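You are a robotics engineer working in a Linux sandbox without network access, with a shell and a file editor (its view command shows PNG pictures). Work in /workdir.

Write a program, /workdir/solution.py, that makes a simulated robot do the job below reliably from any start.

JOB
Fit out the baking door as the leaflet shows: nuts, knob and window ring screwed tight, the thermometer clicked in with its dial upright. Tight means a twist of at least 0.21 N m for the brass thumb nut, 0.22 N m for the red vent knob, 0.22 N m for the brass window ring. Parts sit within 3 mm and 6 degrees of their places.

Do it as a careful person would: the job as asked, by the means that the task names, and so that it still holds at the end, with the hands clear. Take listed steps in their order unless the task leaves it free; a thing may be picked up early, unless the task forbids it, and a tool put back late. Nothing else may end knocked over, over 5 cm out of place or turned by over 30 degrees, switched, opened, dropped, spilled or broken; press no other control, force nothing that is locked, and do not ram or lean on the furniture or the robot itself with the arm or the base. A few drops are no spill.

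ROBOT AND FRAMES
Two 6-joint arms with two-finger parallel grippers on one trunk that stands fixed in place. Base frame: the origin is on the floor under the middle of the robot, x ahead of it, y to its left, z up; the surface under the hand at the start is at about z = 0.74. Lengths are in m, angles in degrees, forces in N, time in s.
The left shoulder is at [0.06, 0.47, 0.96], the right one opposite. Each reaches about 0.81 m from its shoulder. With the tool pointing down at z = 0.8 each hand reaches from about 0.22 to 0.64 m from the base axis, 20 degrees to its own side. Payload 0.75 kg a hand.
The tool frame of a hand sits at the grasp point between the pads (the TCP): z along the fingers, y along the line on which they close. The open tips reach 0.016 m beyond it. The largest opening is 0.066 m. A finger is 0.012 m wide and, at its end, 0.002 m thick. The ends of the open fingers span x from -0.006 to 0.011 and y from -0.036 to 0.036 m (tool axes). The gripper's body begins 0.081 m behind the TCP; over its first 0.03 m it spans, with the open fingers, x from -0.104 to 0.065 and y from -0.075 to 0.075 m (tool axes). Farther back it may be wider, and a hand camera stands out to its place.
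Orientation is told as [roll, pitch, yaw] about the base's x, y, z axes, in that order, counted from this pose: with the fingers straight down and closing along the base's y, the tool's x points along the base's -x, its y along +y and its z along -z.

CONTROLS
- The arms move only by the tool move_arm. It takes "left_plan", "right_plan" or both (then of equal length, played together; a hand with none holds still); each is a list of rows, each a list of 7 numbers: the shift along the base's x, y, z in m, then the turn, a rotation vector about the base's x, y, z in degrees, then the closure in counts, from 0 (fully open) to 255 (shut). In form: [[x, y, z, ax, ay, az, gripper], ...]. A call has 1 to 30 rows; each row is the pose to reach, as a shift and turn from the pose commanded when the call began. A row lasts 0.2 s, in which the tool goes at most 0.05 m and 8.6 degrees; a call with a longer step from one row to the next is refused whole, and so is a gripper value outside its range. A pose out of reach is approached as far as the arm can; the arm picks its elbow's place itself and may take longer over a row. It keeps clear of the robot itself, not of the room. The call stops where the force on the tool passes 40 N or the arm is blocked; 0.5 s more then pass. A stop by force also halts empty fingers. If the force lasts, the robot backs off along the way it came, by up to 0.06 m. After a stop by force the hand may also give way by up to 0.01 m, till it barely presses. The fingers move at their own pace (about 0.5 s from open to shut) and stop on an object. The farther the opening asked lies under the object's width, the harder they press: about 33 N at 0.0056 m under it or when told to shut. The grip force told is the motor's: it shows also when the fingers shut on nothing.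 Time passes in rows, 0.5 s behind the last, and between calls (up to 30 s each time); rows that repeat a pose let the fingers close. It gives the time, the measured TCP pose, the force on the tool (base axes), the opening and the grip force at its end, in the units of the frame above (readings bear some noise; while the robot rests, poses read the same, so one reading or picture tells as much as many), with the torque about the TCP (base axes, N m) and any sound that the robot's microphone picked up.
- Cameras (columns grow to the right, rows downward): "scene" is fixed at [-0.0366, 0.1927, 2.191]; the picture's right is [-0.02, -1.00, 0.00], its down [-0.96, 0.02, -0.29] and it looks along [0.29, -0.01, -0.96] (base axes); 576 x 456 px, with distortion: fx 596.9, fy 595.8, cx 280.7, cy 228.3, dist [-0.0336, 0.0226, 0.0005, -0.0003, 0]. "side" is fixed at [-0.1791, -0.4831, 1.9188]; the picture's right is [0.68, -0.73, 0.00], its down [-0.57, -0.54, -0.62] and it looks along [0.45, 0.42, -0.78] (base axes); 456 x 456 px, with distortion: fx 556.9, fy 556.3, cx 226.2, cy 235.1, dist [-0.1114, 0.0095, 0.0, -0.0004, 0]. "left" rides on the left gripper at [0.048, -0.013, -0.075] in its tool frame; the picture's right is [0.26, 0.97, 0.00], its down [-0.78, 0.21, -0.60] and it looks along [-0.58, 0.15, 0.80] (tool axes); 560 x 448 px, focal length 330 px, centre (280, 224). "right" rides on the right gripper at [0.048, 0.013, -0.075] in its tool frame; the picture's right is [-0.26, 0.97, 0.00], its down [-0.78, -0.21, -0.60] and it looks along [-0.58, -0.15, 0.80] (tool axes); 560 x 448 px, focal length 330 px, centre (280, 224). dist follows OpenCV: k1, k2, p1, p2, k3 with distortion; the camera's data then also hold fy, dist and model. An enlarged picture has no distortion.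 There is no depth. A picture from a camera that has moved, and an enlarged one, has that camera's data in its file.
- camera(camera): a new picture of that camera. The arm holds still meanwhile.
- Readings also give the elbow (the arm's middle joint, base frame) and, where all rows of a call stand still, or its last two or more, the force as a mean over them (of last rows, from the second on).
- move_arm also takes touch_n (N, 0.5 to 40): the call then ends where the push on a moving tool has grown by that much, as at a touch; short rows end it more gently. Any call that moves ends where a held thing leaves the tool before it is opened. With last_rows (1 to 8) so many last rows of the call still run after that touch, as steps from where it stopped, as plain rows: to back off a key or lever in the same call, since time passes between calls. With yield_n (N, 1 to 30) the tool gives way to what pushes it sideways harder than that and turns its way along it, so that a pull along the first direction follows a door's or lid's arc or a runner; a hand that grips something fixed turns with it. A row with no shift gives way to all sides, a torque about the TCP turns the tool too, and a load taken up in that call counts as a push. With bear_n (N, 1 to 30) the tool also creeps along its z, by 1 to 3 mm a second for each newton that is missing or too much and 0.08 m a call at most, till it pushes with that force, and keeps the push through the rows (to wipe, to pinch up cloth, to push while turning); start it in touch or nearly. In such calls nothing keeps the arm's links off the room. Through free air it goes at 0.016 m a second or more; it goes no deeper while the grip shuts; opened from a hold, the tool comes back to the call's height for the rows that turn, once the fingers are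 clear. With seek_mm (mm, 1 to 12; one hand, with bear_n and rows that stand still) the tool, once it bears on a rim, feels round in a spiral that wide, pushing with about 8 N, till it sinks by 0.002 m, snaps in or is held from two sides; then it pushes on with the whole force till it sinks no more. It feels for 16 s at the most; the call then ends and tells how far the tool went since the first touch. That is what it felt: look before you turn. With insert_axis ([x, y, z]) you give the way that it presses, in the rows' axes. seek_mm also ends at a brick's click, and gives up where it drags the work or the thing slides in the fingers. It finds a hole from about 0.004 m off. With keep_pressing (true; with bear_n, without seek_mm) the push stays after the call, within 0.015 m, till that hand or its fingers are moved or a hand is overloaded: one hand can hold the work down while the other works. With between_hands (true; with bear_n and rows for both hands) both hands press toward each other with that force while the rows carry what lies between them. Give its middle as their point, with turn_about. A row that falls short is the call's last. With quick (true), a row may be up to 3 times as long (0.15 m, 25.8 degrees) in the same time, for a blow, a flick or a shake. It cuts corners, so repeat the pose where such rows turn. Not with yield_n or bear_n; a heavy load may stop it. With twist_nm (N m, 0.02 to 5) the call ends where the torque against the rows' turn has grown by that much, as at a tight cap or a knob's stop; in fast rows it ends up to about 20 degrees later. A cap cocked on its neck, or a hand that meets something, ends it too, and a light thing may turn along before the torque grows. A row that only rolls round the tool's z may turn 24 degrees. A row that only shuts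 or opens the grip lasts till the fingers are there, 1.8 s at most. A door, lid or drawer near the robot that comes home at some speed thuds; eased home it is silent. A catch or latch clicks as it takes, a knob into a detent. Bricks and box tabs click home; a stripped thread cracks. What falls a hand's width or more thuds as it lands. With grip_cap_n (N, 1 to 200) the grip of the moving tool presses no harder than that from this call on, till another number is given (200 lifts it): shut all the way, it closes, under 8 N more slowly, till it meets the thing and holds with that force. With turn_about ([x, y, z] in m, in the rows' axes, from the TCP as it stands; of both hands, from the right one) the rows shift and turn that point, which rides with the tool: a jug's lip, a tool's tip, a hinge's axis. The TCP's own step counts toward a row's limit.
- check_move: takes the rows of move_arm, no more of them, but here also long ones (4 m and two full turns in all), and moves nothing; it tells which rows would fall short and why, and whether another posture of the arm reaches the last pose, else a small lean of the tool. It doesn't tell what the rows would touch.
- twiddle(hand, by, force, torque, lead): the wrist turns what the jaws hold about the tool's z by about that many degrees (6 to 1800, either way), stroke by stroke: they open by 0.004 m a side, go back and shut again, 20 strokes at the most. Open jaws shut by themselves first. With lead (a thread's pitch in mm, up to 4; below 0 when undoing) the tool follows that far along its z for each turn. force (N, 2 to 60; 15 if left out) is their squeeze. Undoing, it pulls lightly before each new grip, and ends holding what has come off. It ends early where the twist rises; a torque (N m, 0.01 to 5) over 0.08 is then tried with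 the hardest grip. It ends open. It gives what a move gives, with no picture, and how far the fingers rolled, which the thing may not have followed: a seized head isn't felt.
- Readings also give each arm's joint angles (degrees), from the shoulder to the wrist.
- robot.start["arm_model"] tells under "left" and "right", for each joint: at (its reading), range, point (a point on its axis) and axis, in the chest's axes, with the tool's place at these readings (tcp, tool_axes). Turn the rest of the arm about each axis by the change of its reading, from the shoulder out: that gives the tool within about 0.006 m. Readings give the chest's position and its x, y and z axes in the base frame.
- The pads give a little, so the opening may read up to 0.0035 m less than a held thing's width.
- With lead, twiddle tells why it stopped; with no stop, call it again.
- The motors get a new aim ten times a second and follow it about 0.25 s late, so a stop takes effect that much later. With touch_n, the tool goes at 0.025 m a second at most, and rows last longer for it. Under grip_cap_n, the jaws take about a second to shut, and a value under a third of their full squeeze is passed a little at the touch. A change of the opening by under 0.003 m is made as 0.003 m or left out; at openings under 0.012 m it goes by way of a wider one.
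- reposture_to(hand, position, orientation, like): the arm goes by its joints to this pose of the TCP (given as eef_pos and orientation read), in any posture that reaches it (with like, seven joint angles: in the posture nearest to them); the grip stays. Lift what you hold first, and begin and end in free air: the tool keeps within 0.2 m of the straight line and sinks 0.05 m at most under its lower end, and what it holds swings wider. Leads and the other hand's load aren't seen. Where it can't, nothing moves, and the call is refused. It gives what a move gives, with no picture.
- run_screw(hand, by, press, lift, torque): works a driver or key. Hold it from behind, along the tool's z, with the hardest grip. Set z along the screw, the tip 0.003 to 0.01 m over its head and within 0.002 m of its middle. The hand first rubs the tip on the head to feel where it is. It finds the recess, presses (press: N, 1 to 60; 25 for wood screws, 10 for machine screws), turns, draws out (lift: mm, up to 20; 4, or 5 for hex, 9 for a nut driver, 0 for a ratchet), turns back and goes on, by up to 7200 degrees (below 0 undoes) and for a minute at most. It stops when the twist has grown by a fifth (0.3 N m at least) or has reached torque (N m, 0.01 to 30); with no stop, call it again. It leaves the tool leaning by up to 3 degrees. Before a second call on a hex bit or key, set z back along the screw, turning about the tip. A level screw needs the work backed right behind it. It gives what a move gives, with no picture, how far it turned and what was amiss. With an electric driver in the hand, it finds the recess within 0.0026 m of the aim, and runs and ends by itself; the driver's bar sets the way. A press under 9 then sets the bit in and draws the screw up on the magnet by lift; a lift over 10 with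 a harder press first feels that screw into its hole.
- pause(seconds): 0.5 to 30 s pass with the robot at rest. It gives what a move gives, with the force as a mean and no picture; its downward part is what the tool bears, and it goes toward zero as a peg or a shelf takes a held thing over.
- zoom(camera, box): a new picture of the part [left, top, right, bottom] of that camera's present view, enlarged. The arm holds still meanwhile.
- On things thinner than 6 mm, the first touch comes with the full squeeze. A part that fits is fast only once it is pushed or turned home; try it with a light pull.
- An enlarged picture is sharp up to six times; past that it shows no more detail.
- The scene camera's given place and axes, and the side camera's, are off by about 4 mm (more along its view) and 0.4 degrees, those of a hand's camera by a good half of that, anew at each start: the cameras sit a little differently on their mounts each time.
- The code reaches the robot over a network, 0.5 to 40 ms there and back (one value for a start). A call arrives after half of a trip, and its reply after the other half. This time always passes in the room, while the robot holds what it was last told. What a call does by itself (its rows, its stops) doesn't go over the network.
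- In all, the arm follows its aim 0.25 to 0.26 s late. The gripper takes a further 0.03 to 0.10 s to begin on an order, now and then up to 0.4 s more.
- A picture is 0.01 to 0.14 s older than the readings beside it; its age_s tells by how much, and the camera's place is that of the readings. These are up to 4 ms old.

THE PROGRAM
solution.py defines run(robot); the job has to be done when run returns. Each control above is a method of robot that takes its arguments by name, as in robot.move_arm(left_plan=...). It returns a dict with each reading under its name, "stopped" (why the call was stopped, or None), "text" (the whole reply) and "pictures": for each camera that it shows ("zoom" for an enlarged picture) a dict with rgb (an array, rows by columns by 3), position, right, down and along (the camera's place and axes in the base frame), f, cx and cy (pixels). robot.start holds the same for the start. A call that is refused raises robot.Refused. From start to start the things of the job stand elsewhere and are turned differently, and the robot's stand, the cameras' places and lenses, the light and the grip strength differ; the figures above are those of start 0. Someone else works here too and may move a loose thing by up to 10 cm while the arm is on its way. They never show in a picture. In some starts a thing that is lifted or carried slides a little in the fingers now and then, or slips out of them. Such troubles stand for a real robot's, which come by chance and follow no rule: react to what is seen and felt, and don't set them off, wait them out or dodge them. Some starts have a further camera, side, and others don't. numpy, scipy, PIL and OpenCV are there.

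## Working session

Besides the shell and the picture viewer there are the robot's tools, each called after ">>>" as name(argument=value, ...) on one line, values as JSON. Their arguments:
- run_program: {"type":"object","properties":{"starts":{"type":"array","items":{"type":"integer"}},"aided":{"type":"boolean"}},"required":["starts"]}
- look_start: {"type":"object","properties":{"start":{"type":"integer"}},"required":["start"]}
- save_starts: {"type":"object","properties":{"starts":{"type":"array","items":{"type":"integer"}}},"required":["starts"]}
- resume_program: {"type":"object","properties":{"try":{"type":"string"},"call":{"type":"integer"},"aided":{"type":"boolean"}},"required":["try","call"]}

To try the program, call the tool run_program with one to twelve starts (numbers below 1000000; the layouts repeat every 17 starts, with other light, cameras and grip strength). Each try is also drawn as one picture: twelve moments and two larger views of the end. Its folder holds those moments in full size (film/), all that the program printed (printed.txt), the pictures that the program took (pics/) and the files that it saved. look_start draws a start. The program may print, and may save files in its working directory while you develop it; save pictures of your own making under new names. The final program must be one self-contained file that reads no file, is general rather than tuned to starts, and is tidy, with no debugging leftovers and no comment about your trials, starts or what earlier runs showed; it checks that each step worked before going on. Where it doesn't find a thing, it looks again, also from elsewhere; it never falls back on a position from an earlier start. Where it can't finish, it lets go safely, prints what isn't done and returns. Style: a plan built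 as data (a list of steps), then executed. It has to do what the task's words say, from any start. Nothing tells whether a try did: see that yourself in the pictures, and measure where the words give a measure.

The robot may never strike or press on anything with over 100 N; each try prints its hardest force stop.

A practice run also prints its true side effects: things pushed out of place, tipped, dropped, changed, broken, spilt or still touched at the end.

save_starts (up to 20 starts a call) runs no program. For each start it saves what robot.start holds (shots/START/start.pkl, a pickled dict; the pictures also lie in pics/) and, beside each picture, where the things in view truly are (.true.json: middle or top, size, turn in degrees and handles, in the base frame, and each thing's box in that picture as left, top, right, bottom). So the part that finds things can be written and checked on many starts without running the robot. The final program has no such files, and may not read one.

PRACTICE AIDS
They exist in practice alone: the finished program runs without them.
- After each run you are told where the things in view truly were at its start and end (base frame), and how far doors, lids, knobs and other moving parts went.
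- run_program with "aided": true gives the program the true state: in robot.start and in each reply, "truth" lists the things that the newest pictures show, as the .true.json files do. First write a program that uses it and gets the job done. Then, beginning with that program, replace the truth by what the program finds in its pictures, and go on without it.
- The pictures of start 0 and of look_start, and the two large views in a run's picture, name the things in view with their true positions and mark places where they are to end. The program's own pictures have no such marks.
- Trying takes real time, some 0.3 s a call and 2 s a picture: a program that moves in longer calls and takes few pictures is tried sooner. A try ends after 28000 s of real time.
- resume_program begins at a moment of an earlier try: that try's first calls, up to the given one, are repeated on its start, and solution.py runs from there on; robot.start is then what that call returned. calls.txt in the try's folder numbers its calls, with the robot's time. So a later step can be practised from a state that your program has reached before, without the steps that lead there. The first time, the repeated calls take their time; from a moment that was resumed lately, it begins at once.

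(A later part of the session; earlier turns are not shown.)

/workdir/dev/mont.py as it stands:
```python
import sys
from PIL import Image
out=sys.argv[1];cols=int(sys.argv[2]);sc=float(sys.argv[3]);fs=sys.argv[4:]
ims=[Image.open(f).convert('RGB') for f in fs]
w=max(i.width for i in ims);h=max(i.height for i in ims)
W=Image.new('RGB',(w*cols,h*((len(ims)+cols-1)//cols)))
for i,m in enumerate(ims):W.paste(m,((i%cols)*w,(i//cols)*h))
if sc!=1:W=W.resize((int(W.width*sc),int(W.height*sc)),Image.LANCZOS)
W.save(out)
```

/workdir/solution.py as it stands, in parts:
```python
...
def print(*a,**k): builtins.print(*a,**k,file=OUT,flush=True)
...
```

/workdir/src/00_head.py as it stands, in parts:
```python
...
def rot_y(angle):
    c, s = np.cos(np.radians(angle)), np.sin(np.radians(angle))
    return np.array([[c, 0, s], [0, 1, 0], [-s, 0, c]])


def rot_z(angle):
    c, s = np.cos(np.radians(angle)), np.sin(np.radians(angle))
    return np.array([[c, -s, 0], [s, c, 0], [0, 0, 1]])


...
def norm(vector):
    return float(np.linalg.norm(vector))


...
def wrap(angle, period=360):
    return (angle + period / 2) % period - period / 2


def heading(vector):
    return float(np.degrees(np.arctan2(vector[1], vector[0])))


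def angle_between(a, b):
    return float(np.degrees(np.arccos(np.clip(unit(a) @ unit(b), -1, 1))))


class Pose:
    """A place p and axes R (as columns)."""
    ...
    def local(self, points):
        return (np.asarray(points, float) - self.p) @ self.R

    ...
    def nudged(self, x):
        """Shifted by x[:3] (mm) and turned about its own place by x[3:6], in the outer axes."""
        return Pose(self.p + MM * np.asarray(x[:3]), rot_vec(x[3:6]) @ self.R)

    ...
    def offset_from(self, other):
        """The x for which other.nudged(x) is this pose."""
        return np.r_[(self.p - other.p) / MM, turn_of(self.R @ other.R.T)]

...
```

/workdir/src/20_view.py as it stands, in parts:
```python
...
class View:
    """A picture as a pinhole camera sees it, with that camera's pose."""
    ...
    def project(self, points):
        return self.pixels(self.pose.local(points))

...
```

View /tmp/m1.png

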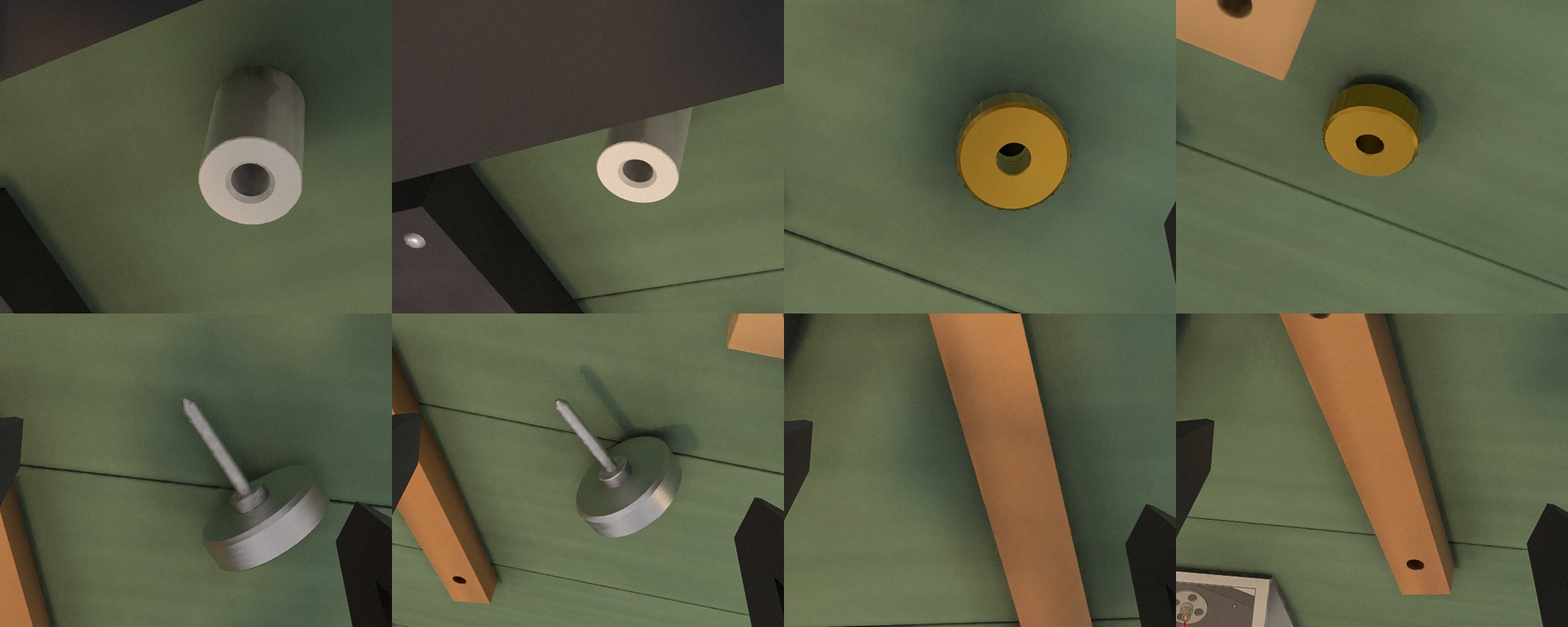

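View /tmp/m2.png

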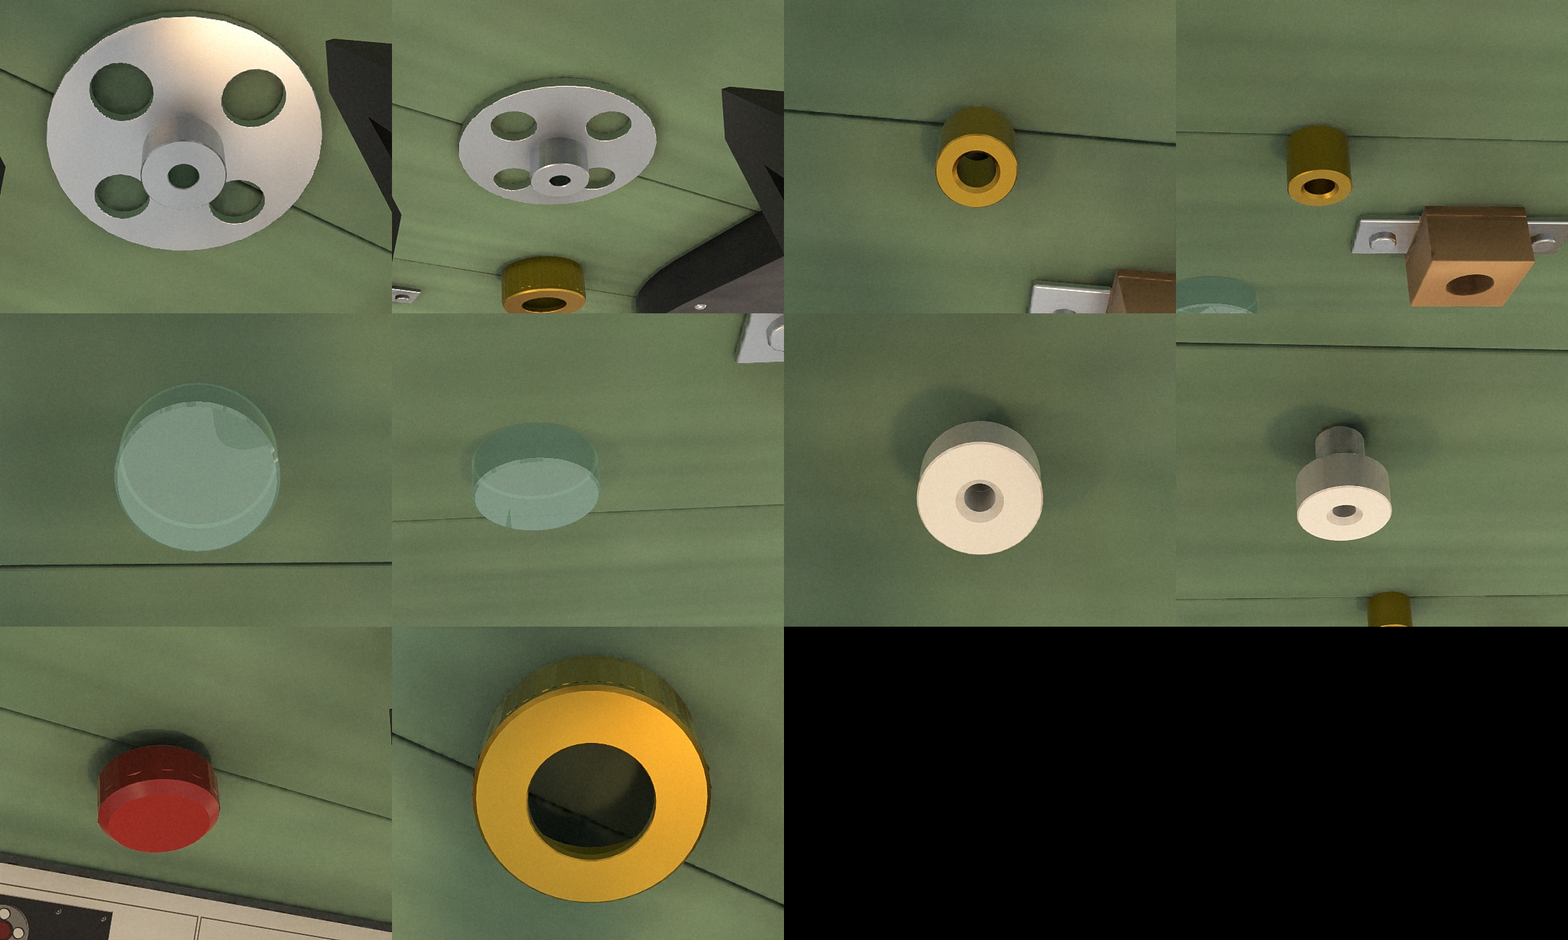

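```bash
cd /workdir && python3 dev/mont.py /tmp/m1.png 3 0.95 runs/002_start0/pics/00{1,2,3,4,5,6}_zoom.png; ls runs/004_start0/pics | grep png | tr '\n' ' '
```

```text
000_left.png 000_right.png 000_scene.png 000_side.png 004_scene.png 005_zoom.png 006_zoom.png 008_left.png 010_left.png 013_left.png 015_left.png 017_left.png 020_left.png 022_left.png 024_left.png 026_left.png 028_left.png 031_left.png 033_left.png 035_left.png 037_left.png 039_left.png 042_left.png 046_right.png 048_right.png 050_right.png 052_right.png 055_right.png 057_right.png 059_right.png 062_right.png 064_right.png 066_right.png 069_right.png 071_right.png 073_right.png 076_right.png 078_right.png 080_right.png 
```

View /tmp/m1.png

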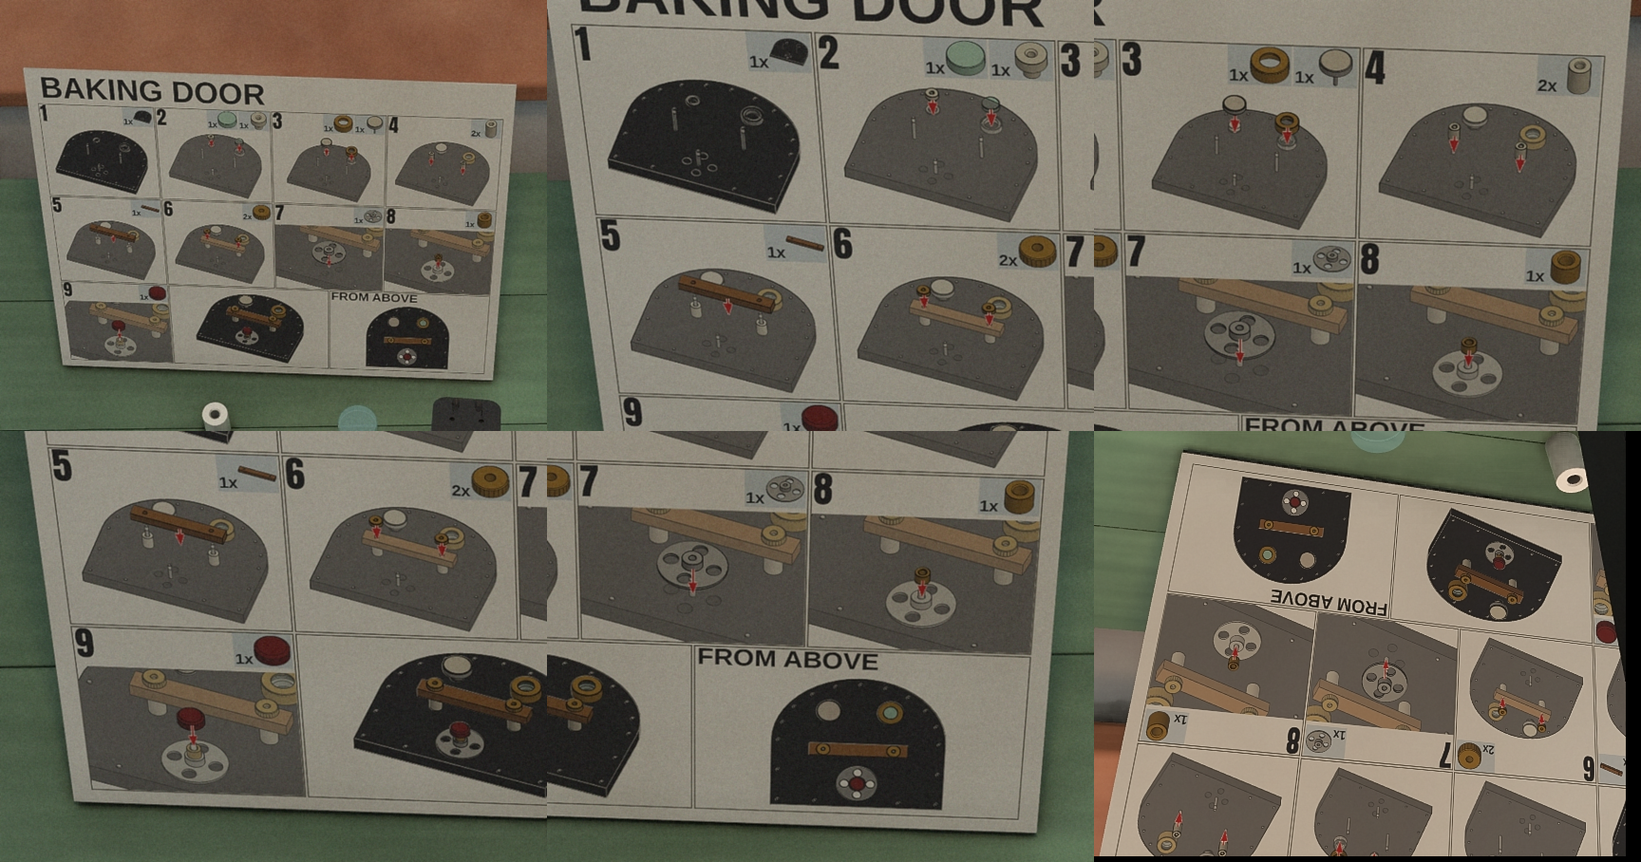

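```bash
cd /workdir && cat > src/10_chain.py <<'EOF'


# ---------------------------------------------------------------------------------- the arms' geometry

JOINT_LOW = np.array([-150, -70, 28, -150, 16, -168])
JOINT_HIGH = np.array([150, 66, 162, 150, 118, 168])


class Chain:
    """An arm's kinematics, as read or, with errors, as it truly stands.

    The errors are: six joint offsets, the base's shift and tilt, two link lengths (mm) and the
    sag of shoulder, elbow and wrist.
    """
    SIGMA = np.array([2, 2, 2, 4, 4, 4, 8, 8, 8, 0.5, 0.5, 1.5, 1.5, 0.5, 0.5, 0.5])
    HAND = 0.1997

    def __init__(self, shoulder, errors=np.zeros(len(SIGMA))):
        self.shoulder, self.offsets, self.sags = shoulder, errors[:6], errors[13:16]
        self.base = Pose(shoulder).nudged(np.r_[errors[6:11], 0])
        self.upper = np.array([0.06, 0, 0.3 + errors[11] * MM])
        self.fore = 0.3 + errors[12] * MM

    def slack(self, q):
        """True minus read joint angles."""
        upper, fore, pitch, roll = np.radians([q[1] + 11.3, q[1] + q[2], q[4], q[3]])
        hand = np.sin(pitch) * np.cos(fore) + np.cos(pitch) * np.cos(roll) * np.sin(fore)
        shoulder, elbow, wrist = self.sags * [1.2 * np.sin(upper) + 0.7 * np.sin(fore) - 1.4, np.sin(fore) - 0.8, hand]
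        return self.offsets + [0, shoulder, elbow, 0, wrist, 0]

    def links(self, q):
        """The elbow, the wrist and the tool's pose at these joint readings."""
        q = q + self.slack(q)
        R = self.base.R @ rot_z(q[0]) @ rot_y(q[1])
        elbow = self.base.p + R @ self.upper
        R = R @ rot_y(q[2])
        wrist = elbow + self.fore * R[:, 2]
        R = R @ rot_z(q[3]) @ rot_y(q[4]) @ rot_z(q[5])
        return elbow, wrist, Pose(wrist + self.HAND * R[:, 2], R)

    def tool(self, q):
        return self.links(q)[2]

    def joints(self, tool):
        """The joint readings at which the tool has this pose, or None beyond the arm's length."""
        wrist = self.base.local(tool.p - self.HAND * tool.R[:, 2])
        upper, crank = norm(self.upper), np.arctan2(self.upper[0], self.upper[2])
        cosine = (wrist @ wrist - upper ** 2 - self.fore ** 2) / (2 * upper * self.fore)
        if abs(cosine) > 1:
            return None
        bend = np.arccos(cosine)
        pitch = (np.arctan2(norm(wrist[:2]), wrist[2])
                 - np.arctan2(self.fore * np.sin(bend), upper + self.fore * cosine))
        q = np.array([heading(wrist), np.degrees(pitch - crank), np.degrees(bend + crank), 0, 0, 0])
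        M = (self.base.R @ rot_z(q[0]) @ rot_y(q[1] + q[2])).T @ tool.R
        q[3:] = np.degrees([np.arctan2(M[1, 2], M[0, 2]), np.arccos(np.clip(M[2, 2], -1, 1)),
                            np.arctan2(M[2, 1], -M[2, 0])])
        return wrap(q - self.slack(q - self.offsets))

    def leeway(self, tool):
        """By how many degrees the nearest joint stays off its limit; below 0 if out of reach."""
        q = self.joints(tool)
        return -99.0 if q is None else float(min((q - JOINT_LOW).min(), (JOINT_HIGH - q).min()))
EOF
cat > dev/lib.py <<'EOF'
import glob,pickle,json,sys,os
for _f in sorted(glob.glob('/workdir/src/*.py')):
    exec(compile(open(_f).read(),_f,'exec'))
np.set_printoptions(precision=2,suppress=True,linewidth=200)
def load(p): return pickle.load(open(p,'rb'))
def tp(r,h):return Pose(r[h+'_eef_pos'],Rotation.from_euler('xyz',r[h+'_orientation'],degrees=True).as_matrix()@FINGERS_DOWN)
def truth(s): return json.load(open('/workdir/shots/%d/pics/000_scene.true.json'%(s%17)))['things']
EOF
cat > /tmp/t.py <<'EOF'
exec(open('/workdir/dev/lib.py').read())
H=load('runs/005_start5/hyst.pkl');c=Chain(np.array([.06,.47,.96]))
for i,(p,R,r) in enumerate(H[:63]):
    if i<40 or i>58:
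        q=c.joints(tp(r,'left'));qc=c.joints(Pose(p,R));print(i,r['time'],(p-H[0][0])*1e3,(r['left_eef_pos']-H[0][2]['left_eef_pos'])*1e3 if 0 else (np.array(r['left_eef_pos'])-H[0][2]['left_eef_pos'])*1e3,qc-q,r['left_ft_force'],r['left_torque'])
print(H[0][2]['text']);print(H[61][2]['text']);print(H[0][2].keys())
print([ (load(f'shots/{s}/start.pkl')['chest position']) for s in range(0,17,3)])
print(open('runs/005_start2/pics/008_zoom.json').read())
EOF
python3 /tmp/t.py
```

```text
0 3.8 [0. 0. 0.] [0. 0. 0.] [-0.4   1.1   0.34  1.19 -1.26 -0.62] [1.4, -1.4, 3.9] [0.19, 0.2, 0.02]
1 4.5 [ 0.  0. -2.] [-0.3  0.2 -2.5] [-0.39  1.14  0.18  1.19 -1.13 -0.63] [1.9, -0.7, 4.6] [0.15, 0.17, 0.04]
2 5.3 [ 0.  0. -4.] [-0.3  0.2 -4.7] [-0.39  1.07  0.25  1.19 -1.23 -0.63] [0.6, -0.9, 3.9] [0.14, 0.17, 0.02]
3 6.0 [ 0.  0. -6.] [ 0.4 -0.3 -6.3] [-0.41  1.02  0.42  1.2  -1.25 -0.65] [1.0, -2.2, 4.3] [0.14, 0.2, 0.0]
4 6.7 [ 0.  0. -8.] [ 0.   0.2 -8. ] [-0.42  1.16  0.25  1.2  -1.22 -0.67] [1.4, -1.4, 3.7] [0.14, 0.19, 0.0]
5 7.4 [  0.   0. -10.] [  0.3  -0.3 -10.7] [-0.4   1.02  0.33  1.2  -1.16 -0.66] [0.0, -2.0, 3.3] [0.16, 0.19, 0.03]
6 8.2 [ 0.  0. -8.] [  0.1   0.  -11.2] [-0.41  0.82  0.13  1.2  -0.86 -0.67] [1.1, -1.1, 2.0] [-0.04, -0.05, 0.04]
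7 8.9 [ 0.  0. -6.] [ -0.4   0.7 -11.4] [-0.43  0.68 -0.1   1.2  -0.69 -0.69] [-2.5, 2.3, -0.2] [-0.2, -0.16, 0.02]
8 9.6 [ 0.  0. -4.] [ -1.2   1.3 -11.4] [-0.42  0.51 -0.25  1.2  -0.67 -0.67] [-2.3, 1.6, -0.3] [-0.18, -0.23, 0.04]
9 10.3 [ 0.  0. -2.] [ -1.9   2.2 -11.1] [-0.44  0.4  -0.42  1.19 -0.69 -0.68] [-3.3, 2.9, -1.3] [-0.18, -0.17, 0.04]
10 11.0 [0. 0. 0.] [ -2.6   2.8 -11.1] [-0.43  0.22 -0.56  1.19 -0.67 -0.67] [-5.2, 3.6, -2.1] [-0.14, -0.18, 0.0]
11 11.8 [0. 0. 2.] [ -3.    3.3 -11. ] [-0.45  0.01 -0.61  1.18 -0.7  -0.67] [-4.2, 3.6, -3.9] [-0.21, -0.16, 0.06]
12 12.5 [0. 0. 4.] [-3.3  3.5 -9.9] [-0.44 -0.06 -0.7   1.18 -0.65 -0.66] [-3.4, 3.5, -3.5] [-0.16, -0.2, 0.01]
13 13.2 [0. 0. 6.] [-2.9  3.3 -8.5] [-0.45 -0.23 -0.54  1.18 -0.74 -0.66] [-4.2, 3.0, -4.2] [-0.15, -0.2, 0.01]
14 13.9 [0. 0. 8.] [-3.3  3.8 -8.1] [-0.47 -0.36 -0.67  1.17 -0.68 -0.67] [-3.9, 3.8, -4.7] [-0.17, -0.18, 0.03]
15 14.6 [ 0.  0. 10.] [-2.9  3.5 -6. ] [-0.47 -0.5  -0.43  1.17 -0.88 -0.66] [-4.0, 2.8, -3.9] [-0.13, -0.16, 0.03]
16 15.3 [0. 0. 8.] [-2.7  3.4 -5.8] [-0.48 -0.32 -0.27  1.17 -1.13 -0.67] [-3.5, 2.5, -2.6] [0.06, 0.08, 0.04]
17 16.1 [0. 0. 6.] [-2.2  2.6 -5.5] [-0.45 -0.19  0.01  1.17 -1.33 -0.65] [1.6, -1.9, -0.8] [0.18, 0.18, 0.01]
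18 16.8 [0. 0. 4.] [-1.1  2.  -5.8] [-0.49 -0.03  0.11  1.18 -1.19 -0.7 ] [3.2, -2.7, 1.5] [0.14, 0.17, 0.0]
19 17.5 [0. 0. 2.] [ 0.   1.4 -6.1] [-0.53  0.07  0.31  1.18 -1.19 -0.75] [3.7, -3.7, 2.0] [0.17, 0.2, 0.01]
20 18.2 [ 1.45 -1.38  2.  ] [-0.1  1.5 -6.2] [-0.53  0.44 -0.3   1.18 -0.95 -0.75] [-3.6, 2.8, -1.6] [-0.02, 0.03, 0.01]
21 18.9 [ 2.9  -2.76  2.  ] [ 0.7  0.  -4.5] [-0.46  0.81 -0.55  1.18 -0.77 -0.68] [-8.4, 7.5, -2.0] [-0.15, -0.17, 0.01]
22 19.7 [ 4.34 -4.14  2.  ] [ 2.1 -1.2 -4.1] [-0.47  0.99 -0.76  1.18 -0.54 -0.69] [-9.2, 7.5, -0.9] [-0.12, -0.18, 0.03]
23 20.4 [ 5.79 -5.52  2.  ] [ 3.9 -2.6 -3.1] [-0.5   1.02 -0.6   1.18 -0.73 -0.71] [-8.3, 7.3, -1.7] [-0.19, -0.16, 0.02]
24 21.1 [ 7.24 -6.9   2.  ] [ 4.9 -3.8 -3.6] [-0.48  1.06 -0.78  1.18 -0.59 -0.68] [-8.3, 7.8, -1.3] [-0.17, -0.16, 0.02]
25 21.8 [ 8.69 -8.28  2.  ] [ 6.7 -5.1 -3.3] [-0.51  1.05 -0.7   1.18 -0.66 -0.71] [-9.0, 7.7, -1.1] [-0.15, -0.18, 0.03]
26 22.5 [ 7.24 -6.9   2.  ] [ 6.8 -5.2 -3.3] [-0.51  0.67 -0.08  1.18 -0.9  -0.71] [-0.1, 0.0, 1.6] [0.07, 0.1, 0.01]
27 23.3 [ 5.79 -5.52  2.  ] [ 5.9 -4.4 -4.8] [-0.51  0.23  0.31  1.18 -1.16 -0.7 ] [3.5, -3.2, 2.5] [0.16, 0.17, -0.01]
28 24.0 [ 4.34 -4.14  2.  ] [ 4.5 -3.3 -7.2] [-0.49 -0.16  0.46  1.18 -1.2  -0.69] [4.8, -4.7, 2.3] [0.16, 0.19, -0.03]
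29 24.7 [ 2.9  -2.76  2.  ] [ 3.  -1.9 -9.2] [-0.49 -0.49  0.56  1.17 -1.28 -0.69] [6.8, -7.3, 1.0] [0.17, 0.18, 0.0]
30 25.4 [ 1.45 -1.38  2.  ] [  1.1  -0.1 -12.1] [-0.49 -0.78  0.42  1.18 -1.15 -0.7 ] [7.2, -7.6, -0.4] [0.14, 0.2, 0.05]
31 26.1 [0. 0. 2.] [ -0.6   1.8 -15. ] [-0.51 -1.15  0.41  1.17 -1.17 -0.73] [8.7, -8.5, -1.2] [0.15, 0.19, 0.03]
32 26.9 [-1.45  1.38  2.  ] [ -2.4   3.4 -16.4] [-0.51 -1.31  0.37  1.18 -1.16 -0.72] [9.1, -8.3, -1.7] [0.18, 0.21, -0.01]
33 27.6 [-2.9   2.76  2.  ] [ -3.4   4.3 -17. ] [-0.5  -1.47  0.49  1.18 -1.13 -0.72] [9.6, -9.7, -1.2] [0.14, 0.16, 0.02]
34 28.3 [-4.34  4.14  2.  ] [ -4.9   5.6 -16.8] [-0.49 -1.46  0.51  1.18 -1.15 -0.72] [9.6, -9.2, -1.3] [0.15, 0.18, 0.0]
35 29.0 [-5.79  5.52  2.  ] [ -6.6   7.5 -15.7] [-0.52 -1.29  0.44  1.18 -1.27 -0.75] [9.6, -8.6, -1.5] [0.16, 0.14, 0.02]
36 29.8 [-4.34  4.14  2.  ] [ -6.7   7.6 -15.6] [-0.52 -0.91 -0.14  1.18 -1.07 -0.75] [0.2, -0.2, -3.8] [0.01, -0.01, -0.01]
37 30.5 [-2.9   2.76  2.  ] [ -6.4   7.1 -15. ] [-0.5  -0.55 -0.58  1.18 -0.88 -0.73] [-2.6, 2.5, -4.2] [-0.1, -0.12, 0.03]
38 31.2 [-1.45  1.38  2.  ] [ -4.5   5.4 -12.6] [-0.51 -0.21 -0.61  1.18 -0.79 -0.74] [-4.5, 3.6, -3.8] [-0.16, -0.19, 0.01]
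39 31.9 [0. 0. 2.] [-2.4  3.6 -9.2] [-0.53  0.22 -0.58  1.18 -0.75 -0.75] [-5.4, 4.4, -3.2] [-0.13, -0.15, 0.02]
59 46.3 [0. 0. 2.] [-1.4  1.8 -7.3] [-0.45  0.21 -0.16  1.18 -0.86 -0.67] [-0.5, 0.5, 0.2] [0.02, 0.03, 0.04]
60 48.8 [0. 0. 2.] [-1.3  1.9 -7.3] [-0.46  0.21 -0.16  1.18 -0.86 -0.69] [-0.3, 0.0, -0.7] [0.02, 0.04, 0.03]
61 51.3 [0. 0. 2.] [-1.2  2.  -7.3] [-0.48  0.21 -0.16  1.18 -0.86 -0.7 ] [-0.8, -0.7, 0.2] [0.01, 0.01, 0.03]
62 53.8 [0. 0. 2.] [-1.1  2.1 -7.3] [-0.5   0.21 -0.15  1.18 -0.86 -0.72] [-0.7, -0.8, -0.1] [0.01, 0.03, 0.05]
time: 3.8
left_eef_pos: [0.3785, 0.1654, 0.9082]
left_orientation: [-1.1, -0.2, -43.4]
left_ft_force: [1.4, -1.4, 3.9]
left_torque: [0.19, 0.2, 0.02]
left_grip_width: 0.066
left_grip_force: 0.1
left_joint angles: [43.2, 20.6, 0.0, 91.2, 1.2, 67.9, -0.7]
left_elbow: [0.1779, 0.3591, 1.2199]
right_eef_pos: [0.3563, -0.2194, 1.0131]
right_orientation: [-0.4, 0.4, 0.1]
right_ft_force: [-1.2, -1.4, -0.8]
right_torque: [0.03, -0.14, -0.01]
right_grip_width: 0.066
right_grip_force: 0.0
right_joint angles: [40.2, 6.4, 0.0, 91.0, 0.0, 83.2, 40.1]
right_elbow: [0.1311, -0.4101, 1.2509]
left joints allow a turn about the tool's z of: [170.0, -170.0]
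chest position: [-0.0002, -0.0001, 0.9599]
chest axes: [[1.0, 0.0, 0.0], [0.0, 1.0, 0.0], [0.0, 0.0, 1.0]]
time: 51.3
left_eef_pos: [0.3773, 0.1674, 0.9009]
left_orientation: [-1.1, 0.8, -43.4]
left_ft_force: [-0.8, -0.7, 0.2]
left_mean force: [-0.22, -0.09, 0.12]
left_torque: [0.01, 0.01, 0.03]
left_grip_width: 0.066
left_grip_force: 0.0
left_joint angles: [43.1, 21.5, 0.0, 91.4, 1.2, 68.0, -0.8]
left_elbow: [0.1809, 0.3571, 1.2171]
right_eef_pos: [0.3565, -0.2194, 1.013]
right_orientation: [-0.4, 0.6, 0.0]
right_ft_force: [-0.7, 0.1, -0.4]
right_mean force: [-0.06, -0.08, 0.02]
right_torque: [0.0, -0.01, -0.01]
right_grip_width: 0.066
right_grip_force: 0.0
right_joint angles: [40.2, 6.5, 0.0, 90.9, 0.1, 83.3, 40.1]
right_elbow: [0.1311, -0.4101, 1.2509]
chest position: [-0.0002, -0.0001, 0.9599]
chest axes: [[1.0, 0.0, 0.0], [0.0, 1.0, 0.0], [0.0, 0.0, 1.0]]
dict_keys(['stopped', 'text', 'time', 'left_eef_pos', 'left_orientation', 'left_ft_force', 'left_torque', 'left_grip_width', 'left_grip_force', 'left_joint angles', 'left_elbow', 'right_eef_pos', 'right_orientation', 'right_ft_force', 'right_torque', 'right_grip_width', 'right_grip_force', 'right_joint angles', 'right_elbow', "left joints allow a turn about the tool's z of", 'chest position', 'chest axes', 'pictures'])
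[[0.0001, -0.0002, 0.9601], [0.0, -0.0, 0.96], [0.0001, -0.0, 0.9599], [-0.0002, -0.0001, 0.9602], [0.0001, 0.0, 0.96], [-0.0, 0.0001, 0.96]]
{"position": [0.1599, 0.3596, 0.9285], "right": [0.4703, 0.8822, -0.0228], "down": [0.7104, -0.3631, 0.6029], "along": [0.5236, -0.2997, -0.7975], "f": 1153.6, "cx": 324.4, "cy": 388.5, "age_s": 0.021}
```

```bash
cd /workdir && cat > /tmp/t.py <<'EOF'
exec(open('/workdir/dev/lib.py').read())
def jac(c,q):
    t=c.tool(q);return np.column_stack([c.tool(q+.01*e).offset_from(t)/.01*np.r_[[MM*180/np.pi]*3,1,1,1] for e in np.eye(6)])
def reg(D,h):
    c=Chain(np.array([.06,.47*(1 if h=='left' else -1),.96]));L=[];T=[];Q=[]
    for p,R,r in D:
        q=c.joints(tp(r,h));qc=c.joints(Pose(p,R));L.append(qc-q);Q.append(q);T.append(-jac(c,q).T@np.r_[r[h+'_ft_force'],r[h+'_torque']])
    return np.array(L),np.array(T),np.array(Q)
H=load('runs/005_start5/hyst.pkl')
for sl in(slice(0,63),slice(63,None)):
    L,T,Q=reg(H[sl],'left')
    for j in range(6):
        a=np.polyfit(L[:,j],T[:,j],1);print(j,a,np.std(T[:,j]-np.polyval(a,L[:,j])).round(3),np.percentile(T[:,j],[5,95]),np.ptp(L[:,j]).round(2))
for run in sorted(glob.glob('runs/004*')):
    LOG=load(run+'/log.pkl')
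    for h in('left','right'):
        L,T,Q=reg([(*e['cmd'],e['r']) for e in LOG if e['tag']=='door' and e['h']==h],h)
        ld=.306*1.4*np.sin(np.radians(Q[:,1]+11.3))+.3*np.sin(np.radians(Q[:,1]+Q[:,2]))
        K=[];rs=[]
        for j in range(6):
            A=np.c_[L[:,j],np.ones(len(L)),ld,np.sin(np.radians(Q[:,0]))];x=np.linalg.lstsq(A,T[:,j],rcond=None)[0];K.append(x[0]);rs.append(np.std(T[:,j]-A@x))
        print(run[-7:],h,'K',np.array(K),'res',np.array(rs),'|T|',np.median(np.abs(T),0),np.abs(T).max(0))
print(np.c_[ld,T,L])
EOF
python3 /tmp/t.py
```

```text
0 [0.81 0.52] 0.202 [-0.21  0.54] 0.44
1 [ 0.43 -0.39] 0.982 [-1.79  1.54] 2.64
2 [5.5  0.21] 0.652 [-3.66  3.32] 1.34
3 [ 2.24 -2.59] 0.095 [-0.1   0.23] 0.05
4 [-4.05 -4.02] 0.736 [-2.01  2.19] 0.79
5 [0.08 0.08] 0.018 [-0.02  0.05] 0.62
0 [1.45 0.69] 0.301 [-0.5   0.49] 0.37
1 [-0.64 -0.24] 1.625 [-2.75  2.02] 3.4
2 [5.74 4.21] 1.561 [-4.61  4.86] 2.18
3 [-2.01  2.62] 0.117 [-0.18  0.17] 0.02
4 [-7.49 -1.61] 1.368 [-3.62  4.02] 1.18
5 [0.12 0.05] 0.024 [-0.04  0.05] 0.55
_start0 left K [ 0.    0.   -0.03 -0.01 -0.01 -0.  ] res [0.15 0.37 1.56 0.25 0.88 0.09] |T| [0.2  0.26 2.31 0.26 1.26 0.01] [0.89 0.86 3.32 0.55 2.13 0.32]
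_start0 right K [ 0.21 -0.41  1.85 -0.   -0.5   0.01] res [0.58 0.41 1.92 0.2  1.52 0.02] |T| [0.44 0.44 2.84 0.18 1.67 0.02] [1.17 2.49 4.55 0.41 3.66 0.05]
start12 left K [-0.1  -0.28  2.27 -0.07 -0.13  0.01] res [0.17 0.59 2.27 0.12 1.49 0.03] |T| [0.22 0.86 3.28 0.07 1.86 0.01] [0.51 1.49 3.78 0.3  2.5  0.06]
start12 right K [ 0.02 -0.45  1.13 -0.14 -0.28  0.01] res [0.25 0.63 2.5  0.12 1.92 0.02] |T| [0.19 0.6  3.52 0.12 2.16 0.01] [0.78 2.77 5.17 0.43 3.83 0.04]
_start2 left K [-0.37 -0.03  1.2   0.06 -0.19  0.01] res [0.33 0.37 1.95 0.21 1.42 0.03] |T| [0.34 0.24 2.63 0.15 1.55 0.02] [0.79 2.06 4.11 0.53 2.72 0.08]
_start2 right K [-0.28 -0.6   0.84 -0.12  0.1  -0.02] res [0.32 0.47 2.63 0.13 1.77 0.04] |T| [0.18 1.   3.66 0.14 2.03 0.03] [1.3  3.21 5.26 0.66 3.82 0.1 ]
_start7 left K [ 0.14 -0.11  0.76 -0.06  0.29 -0.01] res [0.3  0.79 2.46 0.13 1.44 0.02] |T| [0.34 0.87 2.96 0.12 1.73 0.02] [0.83 1.91 3.74 0.42 2.38 0.05]
_start7 right K [ 0.82 -0.8   3.09  0.1  -0.81 -0.01] res [0.38 0.63 1.77 0.11 1.2  0.03] |T| [0.22 0.89 3.31 0.06 1.79 0.03] [1.09 1.87 4.02 0.29 2.37 0.05]
[[ 0.12  1.09  0.14  2.31  0.03  1.58 -0.02  1.13 -0.96  1.1  -0.13 -1.61  0.31]
 [ 0.52  0.11 -0.98 -3.58  0.03 -2.1  -0.03  0.62  0.41 -0.69 -1.12  0.    0.7 ]
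 [ 0.54  0.14 -0.21 -2.   -0.01 -1.62  0.03  0.49  0.58 -0.91 -0.61  0.22  0.68]
 [ 0.4  -0.24  0.26  3.32 -0.27  1.78 -0.02  0.29 -1.15  0.06 -0.85 -0.67  0.99]
 [ 0.49  0.14 -1.02 -3.29  0.02 -1.7  -0.03  0.28  0.97 -1.53 -0.68  0.97  0.66]
 [ 0.55 -0.26 -1.41 -4.02  0.03 -2.24  0.02  0.34  0.09 -0.33 -1.05 -0.63  0.72]
 [ 0.56  0.41 -0.86 -3.7   0.16 -2.37  0.04 -0.14  0.67 -1.07  0.62  0.49 -0.24]
 [ 0.27 -0.8  -0.4  -2.65  0.29 -1.02 -0.04  0.41 -0.32  0.15 -0.28 -1.6   0.13]
 [ 0.26  0.69 -1.05 -3.46 -0.   -1.42  0.    0.03  0.98 -0.64 -0.01 -0.07  0.33]
 [ 0.45 -0.84 -0.94 -3.56  0.21 -1.81  0.05  0.32  0.31 -0.33 -0.92 -1.    0.71]
 [ 0.36  0.44  0.32  2.87 -0.01  1.47 -0.03  0.85 -0.95  0.04 -1.47 -0.32  1.8 ]
 [ 0.33 -0.1   0.21  2.91  0.11  1.9  -0.    0.2  -0.58 -0.15 -0.23  0.41  0.56]
 [ 0.52 -0.03 -0.91 -3.58  0.   -2.01 -0.04  0.07  0.67 -1.17 -0.42  0.56  0.11]
 [ 0.31  0.08  0.29  3.07 -0.25  2.05  0.02  0.48 -1.23  0.66 -1.13 -0.74  1.02]
 [ 0.53  0.2  -1.13 -3.69  0.14 -2.23  0.02  0.57  0.15 -0.35 -1.21 -0.42  0.4 ]
 [ 0.54  0.14  1.87  1.6   0.08  0.19 -0.03  0.65 -0.22  1.16 -1.03 -1.72  0.61]]
```

```bash
cd /workdir && sed -i "s/T.append(-jac(c,q).T@np.r_\[r\[h+'_ft_force'\],r\[h+'_torque'\]\])/J=jac(c,q);T.append(np.r_[-J[:3,:3].T@r[h+'_ft_force'],-J[3:,3:].T@r[h+'_torque']])/" /tmp/t.py && python3 /tmp/t.py
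```

```text
0 [0.93 0.59] 0.206 [-0.24  0.55] 0.44
1 [ 0.36 -0.41] 1.151 [-2.05  1.77] 2.64
2 [5.96 0.25] 0.683 [-3.9   3.57] 1.34
3 [ 0.48 -0.55] 0.021 [-0.02  0.04] 0.05
4 [0.88 0.85] 0.083 [-0.25  0.25] 0.79
5 [0.08 0.08] 0.018 [-0.02  0.05] 0.62
0 [1.62 0.78] 0.299 [-0.48  0.53] 0.37
1 [-0.75 -0.25] 1.789 [-2.98  2.24] 3.4
2 [6.08 4.47] 1.656 [-4.82  5.1 ] 2.18
3 [-0.6   0.81] 0.022 [-0.02  0.05] 0.02
4 [0.64 0.13] 0.119 [-0.26  0.25] 1.18
5 [0.12 0.05] 0.024 [-0.04  0.05] 0.55
_start0 left K [ 0.    0.   -0.03 -0.   -0.   -0.  ] res [0.15 0.45 1.47 0.06 0.24 0.09] |T| [0.2  0.17 2.1  0.06 0.26 0.01] [1.02 1.12 3.57 0.1  0.28 0.32]
_start0 right K [ 0.23 -0.51  1.94 -0.01  0.35  0.01] res [0.61 0.51 2.01 0.04 0.11 0.02] |T| [0.42 0.54 2.88 0.05 0.26 0.02] [1.29 2.75 4.82 0.08 0.29 0.05]
start12 left K [-0.14 -0.34  2.3   0.01  0.09  0.01] res [0.18 0.73 2.43 0.05 0.23 0.03] |T| [0.22 0.98 3.48 0.03 0.27 0.01] [0.65 1.81 4.04 0.1  0.32 0.06]
start12 right K [ 0.09 -0.46  1.1  -0.05 -0.04  0.01] res [0.26 0.73 2.58 0.04 0.17 0.02] |T| [0.23 0.84 3.66 0.04 0.26 0.01] [0.67 3.04 5.44 0.11 0.29 0.04]
_start2 left K [-0.34 -0.06  1.24  0.01  0.09  0.01] res [0.34 0.37 1.92 0.05 0.08 0.03] |T| [0.33 0.37 2.54 0.05 0.19 0.02] [0.82 2.21 4.27 0.1  0.23 0.08]
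_start2 right K [-0.25 -0.76  0.9   0.03  0.07 -0.02] res [0.33 0.52 2.76 0.05 0.17 0.04] |T| [0.18 1.02 3.83 0.06 0.24 0.03] [1.39 3.49 5.53 0.1  0.28 0.1 ]
_start7 left K [ 0.11 -0.19  0.82  0.03  0.05 -0.01] res [0.31 0.9  2.57 0.04 0.17 0.02] |T| [0.35 0.9  2.92 0.06 0.18 0.02] [0.9  2.1  3.91 0.08 0.23 0.05]
_start7 right K [ 0.84 -0.98  3.26 -0.02  0.14 -0.01] res [0.38 0.74 1.88 0.05 0.2  0.03] |T| [0.23 1.15 3.55 0.04 0.25 0.03] [0.99 2.08 4.28 0.09 0.28 0.05]
[[ 0.12  0.99 -0.    2.17  0.05  0.18 -0.02  1.13 -0.96  1.1  -0.13 -1.61  0.31]
 [ 0.52  0.07 -1.23 -3.83 -0.04  0.26 -0.03  0.62  0.41 -0.69 -1.12  0.    0.7 ]
 [ 0.54  0.17  0.02 -1.76 -0.09 -0.23  0.03  0.49  0.58 -0.91 -0.61  0.22  0.68]
 [ 0.4  -0.23  0.5   3.56  0.01 -0.24 -0.02  0.29 -1.15  0.06 -0.85 -0.67  0.99]
 [ 0.49  0.11 -1.27 -3.54 -0.04  0.25 -0.03  0.28  0.97 -1.53 -0.68  0.97  0.66]
 [ 0.55 -0.24 -1.67 -4.28  0.09  0.26  0.02  0.34  0.09 -0.33 -1.05 -0.63  0.72]
 [ 0.56  0.45 -1.14 -3.97 -0.    0.28  0.04 -0.14  0.67 -1.07  0.62  0.49 -0.24]
 [ 0.27 -0.96 -0.61 -2.87 -0.07  0.26 -0.04  0.41 -0.32  0.15 -0.28 -1.6   0.13]
 [ 0.26  0.75 -1.32 -3.73 -0.03  0.27  0.    0.03  0.98 -0.64 -0.01 -0.07  0.33]
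 [ 0.45 -0.86 -1.16 -3.79  0.09  0.24  0.05  0.32  0.31 -0.33 -0.92 -1.    0.71]
 [ 0.36  0.45  0.6   3.14 -0.04 -0.28 -0.03  0.85 -0.95  0.04 -1.47 -0.32  1.8 ]
 [ 0.33 -0.06 -0.03  2.67 -0.03  0.25 -0.    0.2  -0.58 -0.15 -0.23  0.41  0.56]
 [ 0.52 -0.07 -1.16 -3.83  0.02  0.25 -0.04  0.07  0.67 -1.17 -0.42  0.56  0.11]
 [ 0.31  0.04  0.05  2.83  0.07  0.25  0.02  0.48 -1.23  0.66 -1.13 -0.74  1.02]
 [ 0.53  0.22 -1.34 -3.9  -0.    0.21  0.02  0.57  0.15 -0.35 -1.21 -0.42  0.4 ]
 [ 0.54  0.11  2.08  1.81  0.06 -0.21 -0.03  0.65 -0.22  1.16 -1.03 -1.72  0.61]]
```

```bash
cd /workdir && sed -i "s/J=jac(c,q);T.append(np.r_\[-J\[:3,:3\].T@/J=jac(c,q);W=np.column_stack([(c.links(q+.01*e)[1]-c.links(q)[1])\/np.radians(.01) for e in np.eye(6)[:3]]);T.append(np.r_[-W.T@/" /tmp/t.py && python3 /tmp/t.py
```

```text
0 [0.94 0.59] 0.203 [-0.26  0.53] 0.44
1 [ 1.5  -0.35] 0.264 [-2.3   1.42] 2.64
2 [2.91 0.06] 0.363 [-1.74  1.39] 1.34
3 [ 0.48 -0.55] 0.021 [-0.02  0.04] 0.05
4 [0.88 0.85] 0.083 [-0.25  0.25] 0.79
5 [0.08 0.08] 0.018 [-0.02  0.05] 0.62
0 [1.55 0.74] 0.295 [-0.49  0.49] 0.37
1 [1.4  0.04] 0.334 [-2.57  1.53] 3.4
2 [1.53 1.11] 0.62 [-1.45  1.13] 2.18
3 [-0.6   0.81] 0.022 [-0.02  0.05] 0.02
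4 [0.64 0.13] 0.119 [-0.26  0.25] 1.18
5 [0.12 0.05] 0.024 [-0.04  0.05] 0.55
_start0 left K [ 0.   -0.01 -0.02 -0.   -0.   -0.  ] res [0.23 0.8  0.84 0.06 0.24 0.09] |T| [0.16 1.03 1.03 0.06 0.26 0.01] [0.51 1.72 1.77 0.1  0.28 0.32]
_start0 right K [ 0.15  1.08  0.93 -0.01  0.35  0.01] res [0.31 0.71 0.68 0.04 0.11 0.02] |T| [0.25 1.35 1.13 0.05 0.26 0.02] [0.73 2.85 1.62 0.08 0.29 0.05]
start12 left K [-0.07  1.18  0.97  0.01  0.09  0.01] res [0.18 0.5  0.99 0.05 0.23 0.03] |T| [0.17 1.12 1.37 0.03 0.27 0.01] [0.35 1.76 1.85 0.1  0.32 0.06]
start12 right K [ 0.36  1.21  0.28 -0.05 -0.04  0.01] res [0.19 0.54 0.83 0.04 0.17 0.02] |T| [0.19 1.24 1.2  0.04 0.26 0.01] [0.63 2.21 1.69 0.11 0.29 0.04]
_start2 left K [-0.01  1.17  0.55  0.01  0.09  0.01] res [0.27 0.68 0.71 0.05 0.08 0.03] |T| [0.27 1.17 1.05 0.05 0.19 0.02] [0.78 2.52 1.55 0.1  0.23 0.08]
_start2 right K [ 0.06  1.3   0.44  0.03  0.07 -0.02] res [0.23 0.62 1.01 0.05 0.17 0.04] |T| [0.19 1.11 1.42 0.06 0.24 0.03] [0.54 2.76 2.01 0.1  0.28 0.1 ]
_start7 left K [ 0.28  1.3   0.31  0.03  0.05 -0.01] res [0.24 0.6  1.1  0.04 0.17 0.02] |T| [0.25 1.04 1.26 0.06 0.18 0.02] [0.53 1.93 1.69 0.08 0.23 0.05]
_start7 right K [ 0.29  1.11  1.6  -0.02  0.14 -0.01] res [0.25 0.36 0.89 0.05 0.2  0.03] |T| [0.27 1.13 1.46 0.04 0.25 0.03] [0.42 1.73 2.07 0.09 0.28 0.05]
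[[ 0.12  0.3  -1.21  0.96  0.05  0.18 -0.02  1.13 -0.96  1.1  -0.13 -1.61  0.31]
 [ 0.52  0.12  1.12 -1.48 -0.04  0.26 -0.03  0.62  0.41 -0.69 -1.12  0.    0.7 ]
 [ 0.54  0.18  1.41 -0.38 -0.09 -0.23  0.03  0.49  0.58 -0.91 -0.61  0.22  0.68]
 [ 0.4  -0.42 -1.53  1.53  0.01 -0.24 -0.02  0.29 -1.15  0.06 -0.85 -0.67  0.99]
 [ 0.49  0.13  0.68 -1.6  -0.04  0.25 -0.03  0.28  0.97 -1.53 -0.68  0.97  0.66]
 [ 0.55 -0.2   0.83 -1.77  0.09  0.26  0.02  0.34  0.09 -0.33 -1.05 -0.63  0.72]
 [ 0.56  0.42  1.5  -1.33 -0.    0.28  0.04 -0.14  0.67 -1.07  0.62  0.49 -0.24]
 [ 0.27 -0.3   0.54 -1.71 -0.07  0.26 -0.04  0.41 -0.32  0.15 -0.28 -1.6   0.13]
 [ 0.26  0.42  0.34 -2.07 -0.03  0.27  0.    0.03  0.98 -0.64 -0.01 -0.07  0.33]
 [ 0.45 -0.37  0.83 -1.8   0.09  0.24  0.05  0.32  0.31 -0.33 -0.92 -1.    0.71]
 [ 0.36  0.26 -1.14  1.41 -0.04 -0.28 -0.03  0.85 -0.95  0.04 -1.47 -0.32  1.8 ]
 [ 0.33  0.14 -1.69  1.02 -0.03  0.25 -0.    0.2  -0.58 -0.15 -0.23  0.41  0.56]
 [ 0.52 -0.05  1.1  -1.56  0.02  0.25 -0.04  0.07  0.67 -1.17 -0.42  0.56  0.11]
 [ 0.31 -0.3  -1.73  1.04  0.07  0.25  0.02  0.48 -1.23  0.66 -1.13 -0.74  1.02]
 [ 0.53  0.28  1.1  -1.45 -0.    0.21  0.02  0.57  0.15 -0.35 -1.21 -0.42  0.4 ]
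 [ 0.54  0.1   1.68  1.41  0.06 -0.21 -0.03  0.65 -0.22  1.16 -1.03 -1.72  0.61]]
```

```bash
cd /workdir && cat > /tmp/t.py <<'EOF'
exec(open('/workdir/dev/lib.py').read())
res=load('dev/pnp.pkl');V=[v for r in res.values() for v in r if v['n']>=6 and v['rms']<.35]
rows=[]
for P,w in(((80,-65,778),36),((80,65,772),26),((-15,75,806),48),((-100,0,795),44),((-146,90,771),10)):
    c=[]
    for v in V:
        vw=View(v['e']['pic'],Pose(v['C'],v['R']));p=v['D']+np.array(P)*MM;u=vw.project(p);d=vw.pose.local(p)[2];r=w*MM*vw.f/d
        if d>0 and u[0]>r and u[1]>r and u[0]<560-r and u[1]<330-r:c.append((d,angle_between(vw.pose.p-p,UP),vw,u,r))
    c.sort(key=lambda t:t[0]);c=c[:24];c.sort(key=lambda t:t[1]);c=[c[i] for i in(0,8,16,-1)]
    rows.append(np.vstack([cv2.warpAffine(vw.rgb,np.array([[150/r,0,150-u[0]*150/r],[0,150/r,150-u[1]*150/r]]),(300,300),flags=cv2.INTER_CUBIC) for d,a,vw,u,r in c]));print([(round(t[0],2),round(t[1])) for t in c])
cv2.imwrite('/tmp/m1.png',np.hstack(rows)[...,::-1])
EOF
python3 /tmp/t.py
```

```text
[(np.float64(0.2), 24), (np.float64(0.29), 35), (np.float64(0.32), 45), (np.float64(0.31), 56)]
[(np.float64(0.22), 14), (np.float64(0.31), 31), (np.float64(0.26), 45), (np.float64(0.3), 51)]
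[(np.float64(0.22), 14), (np.float64(0.21), 32), (np.float64(0.26), 41), (np.float64(0.26), 56)]
[(np.float64(0.22), 19), (np.float64(0.24), 30), (np.float64(0.24), 39), (np.float64(0.24), 55)]
[(np.float64(0.2), 10), (np.float64(0.23), 28), (np.float64(0.23), 40), (np.float64(0.22), 50)]
```

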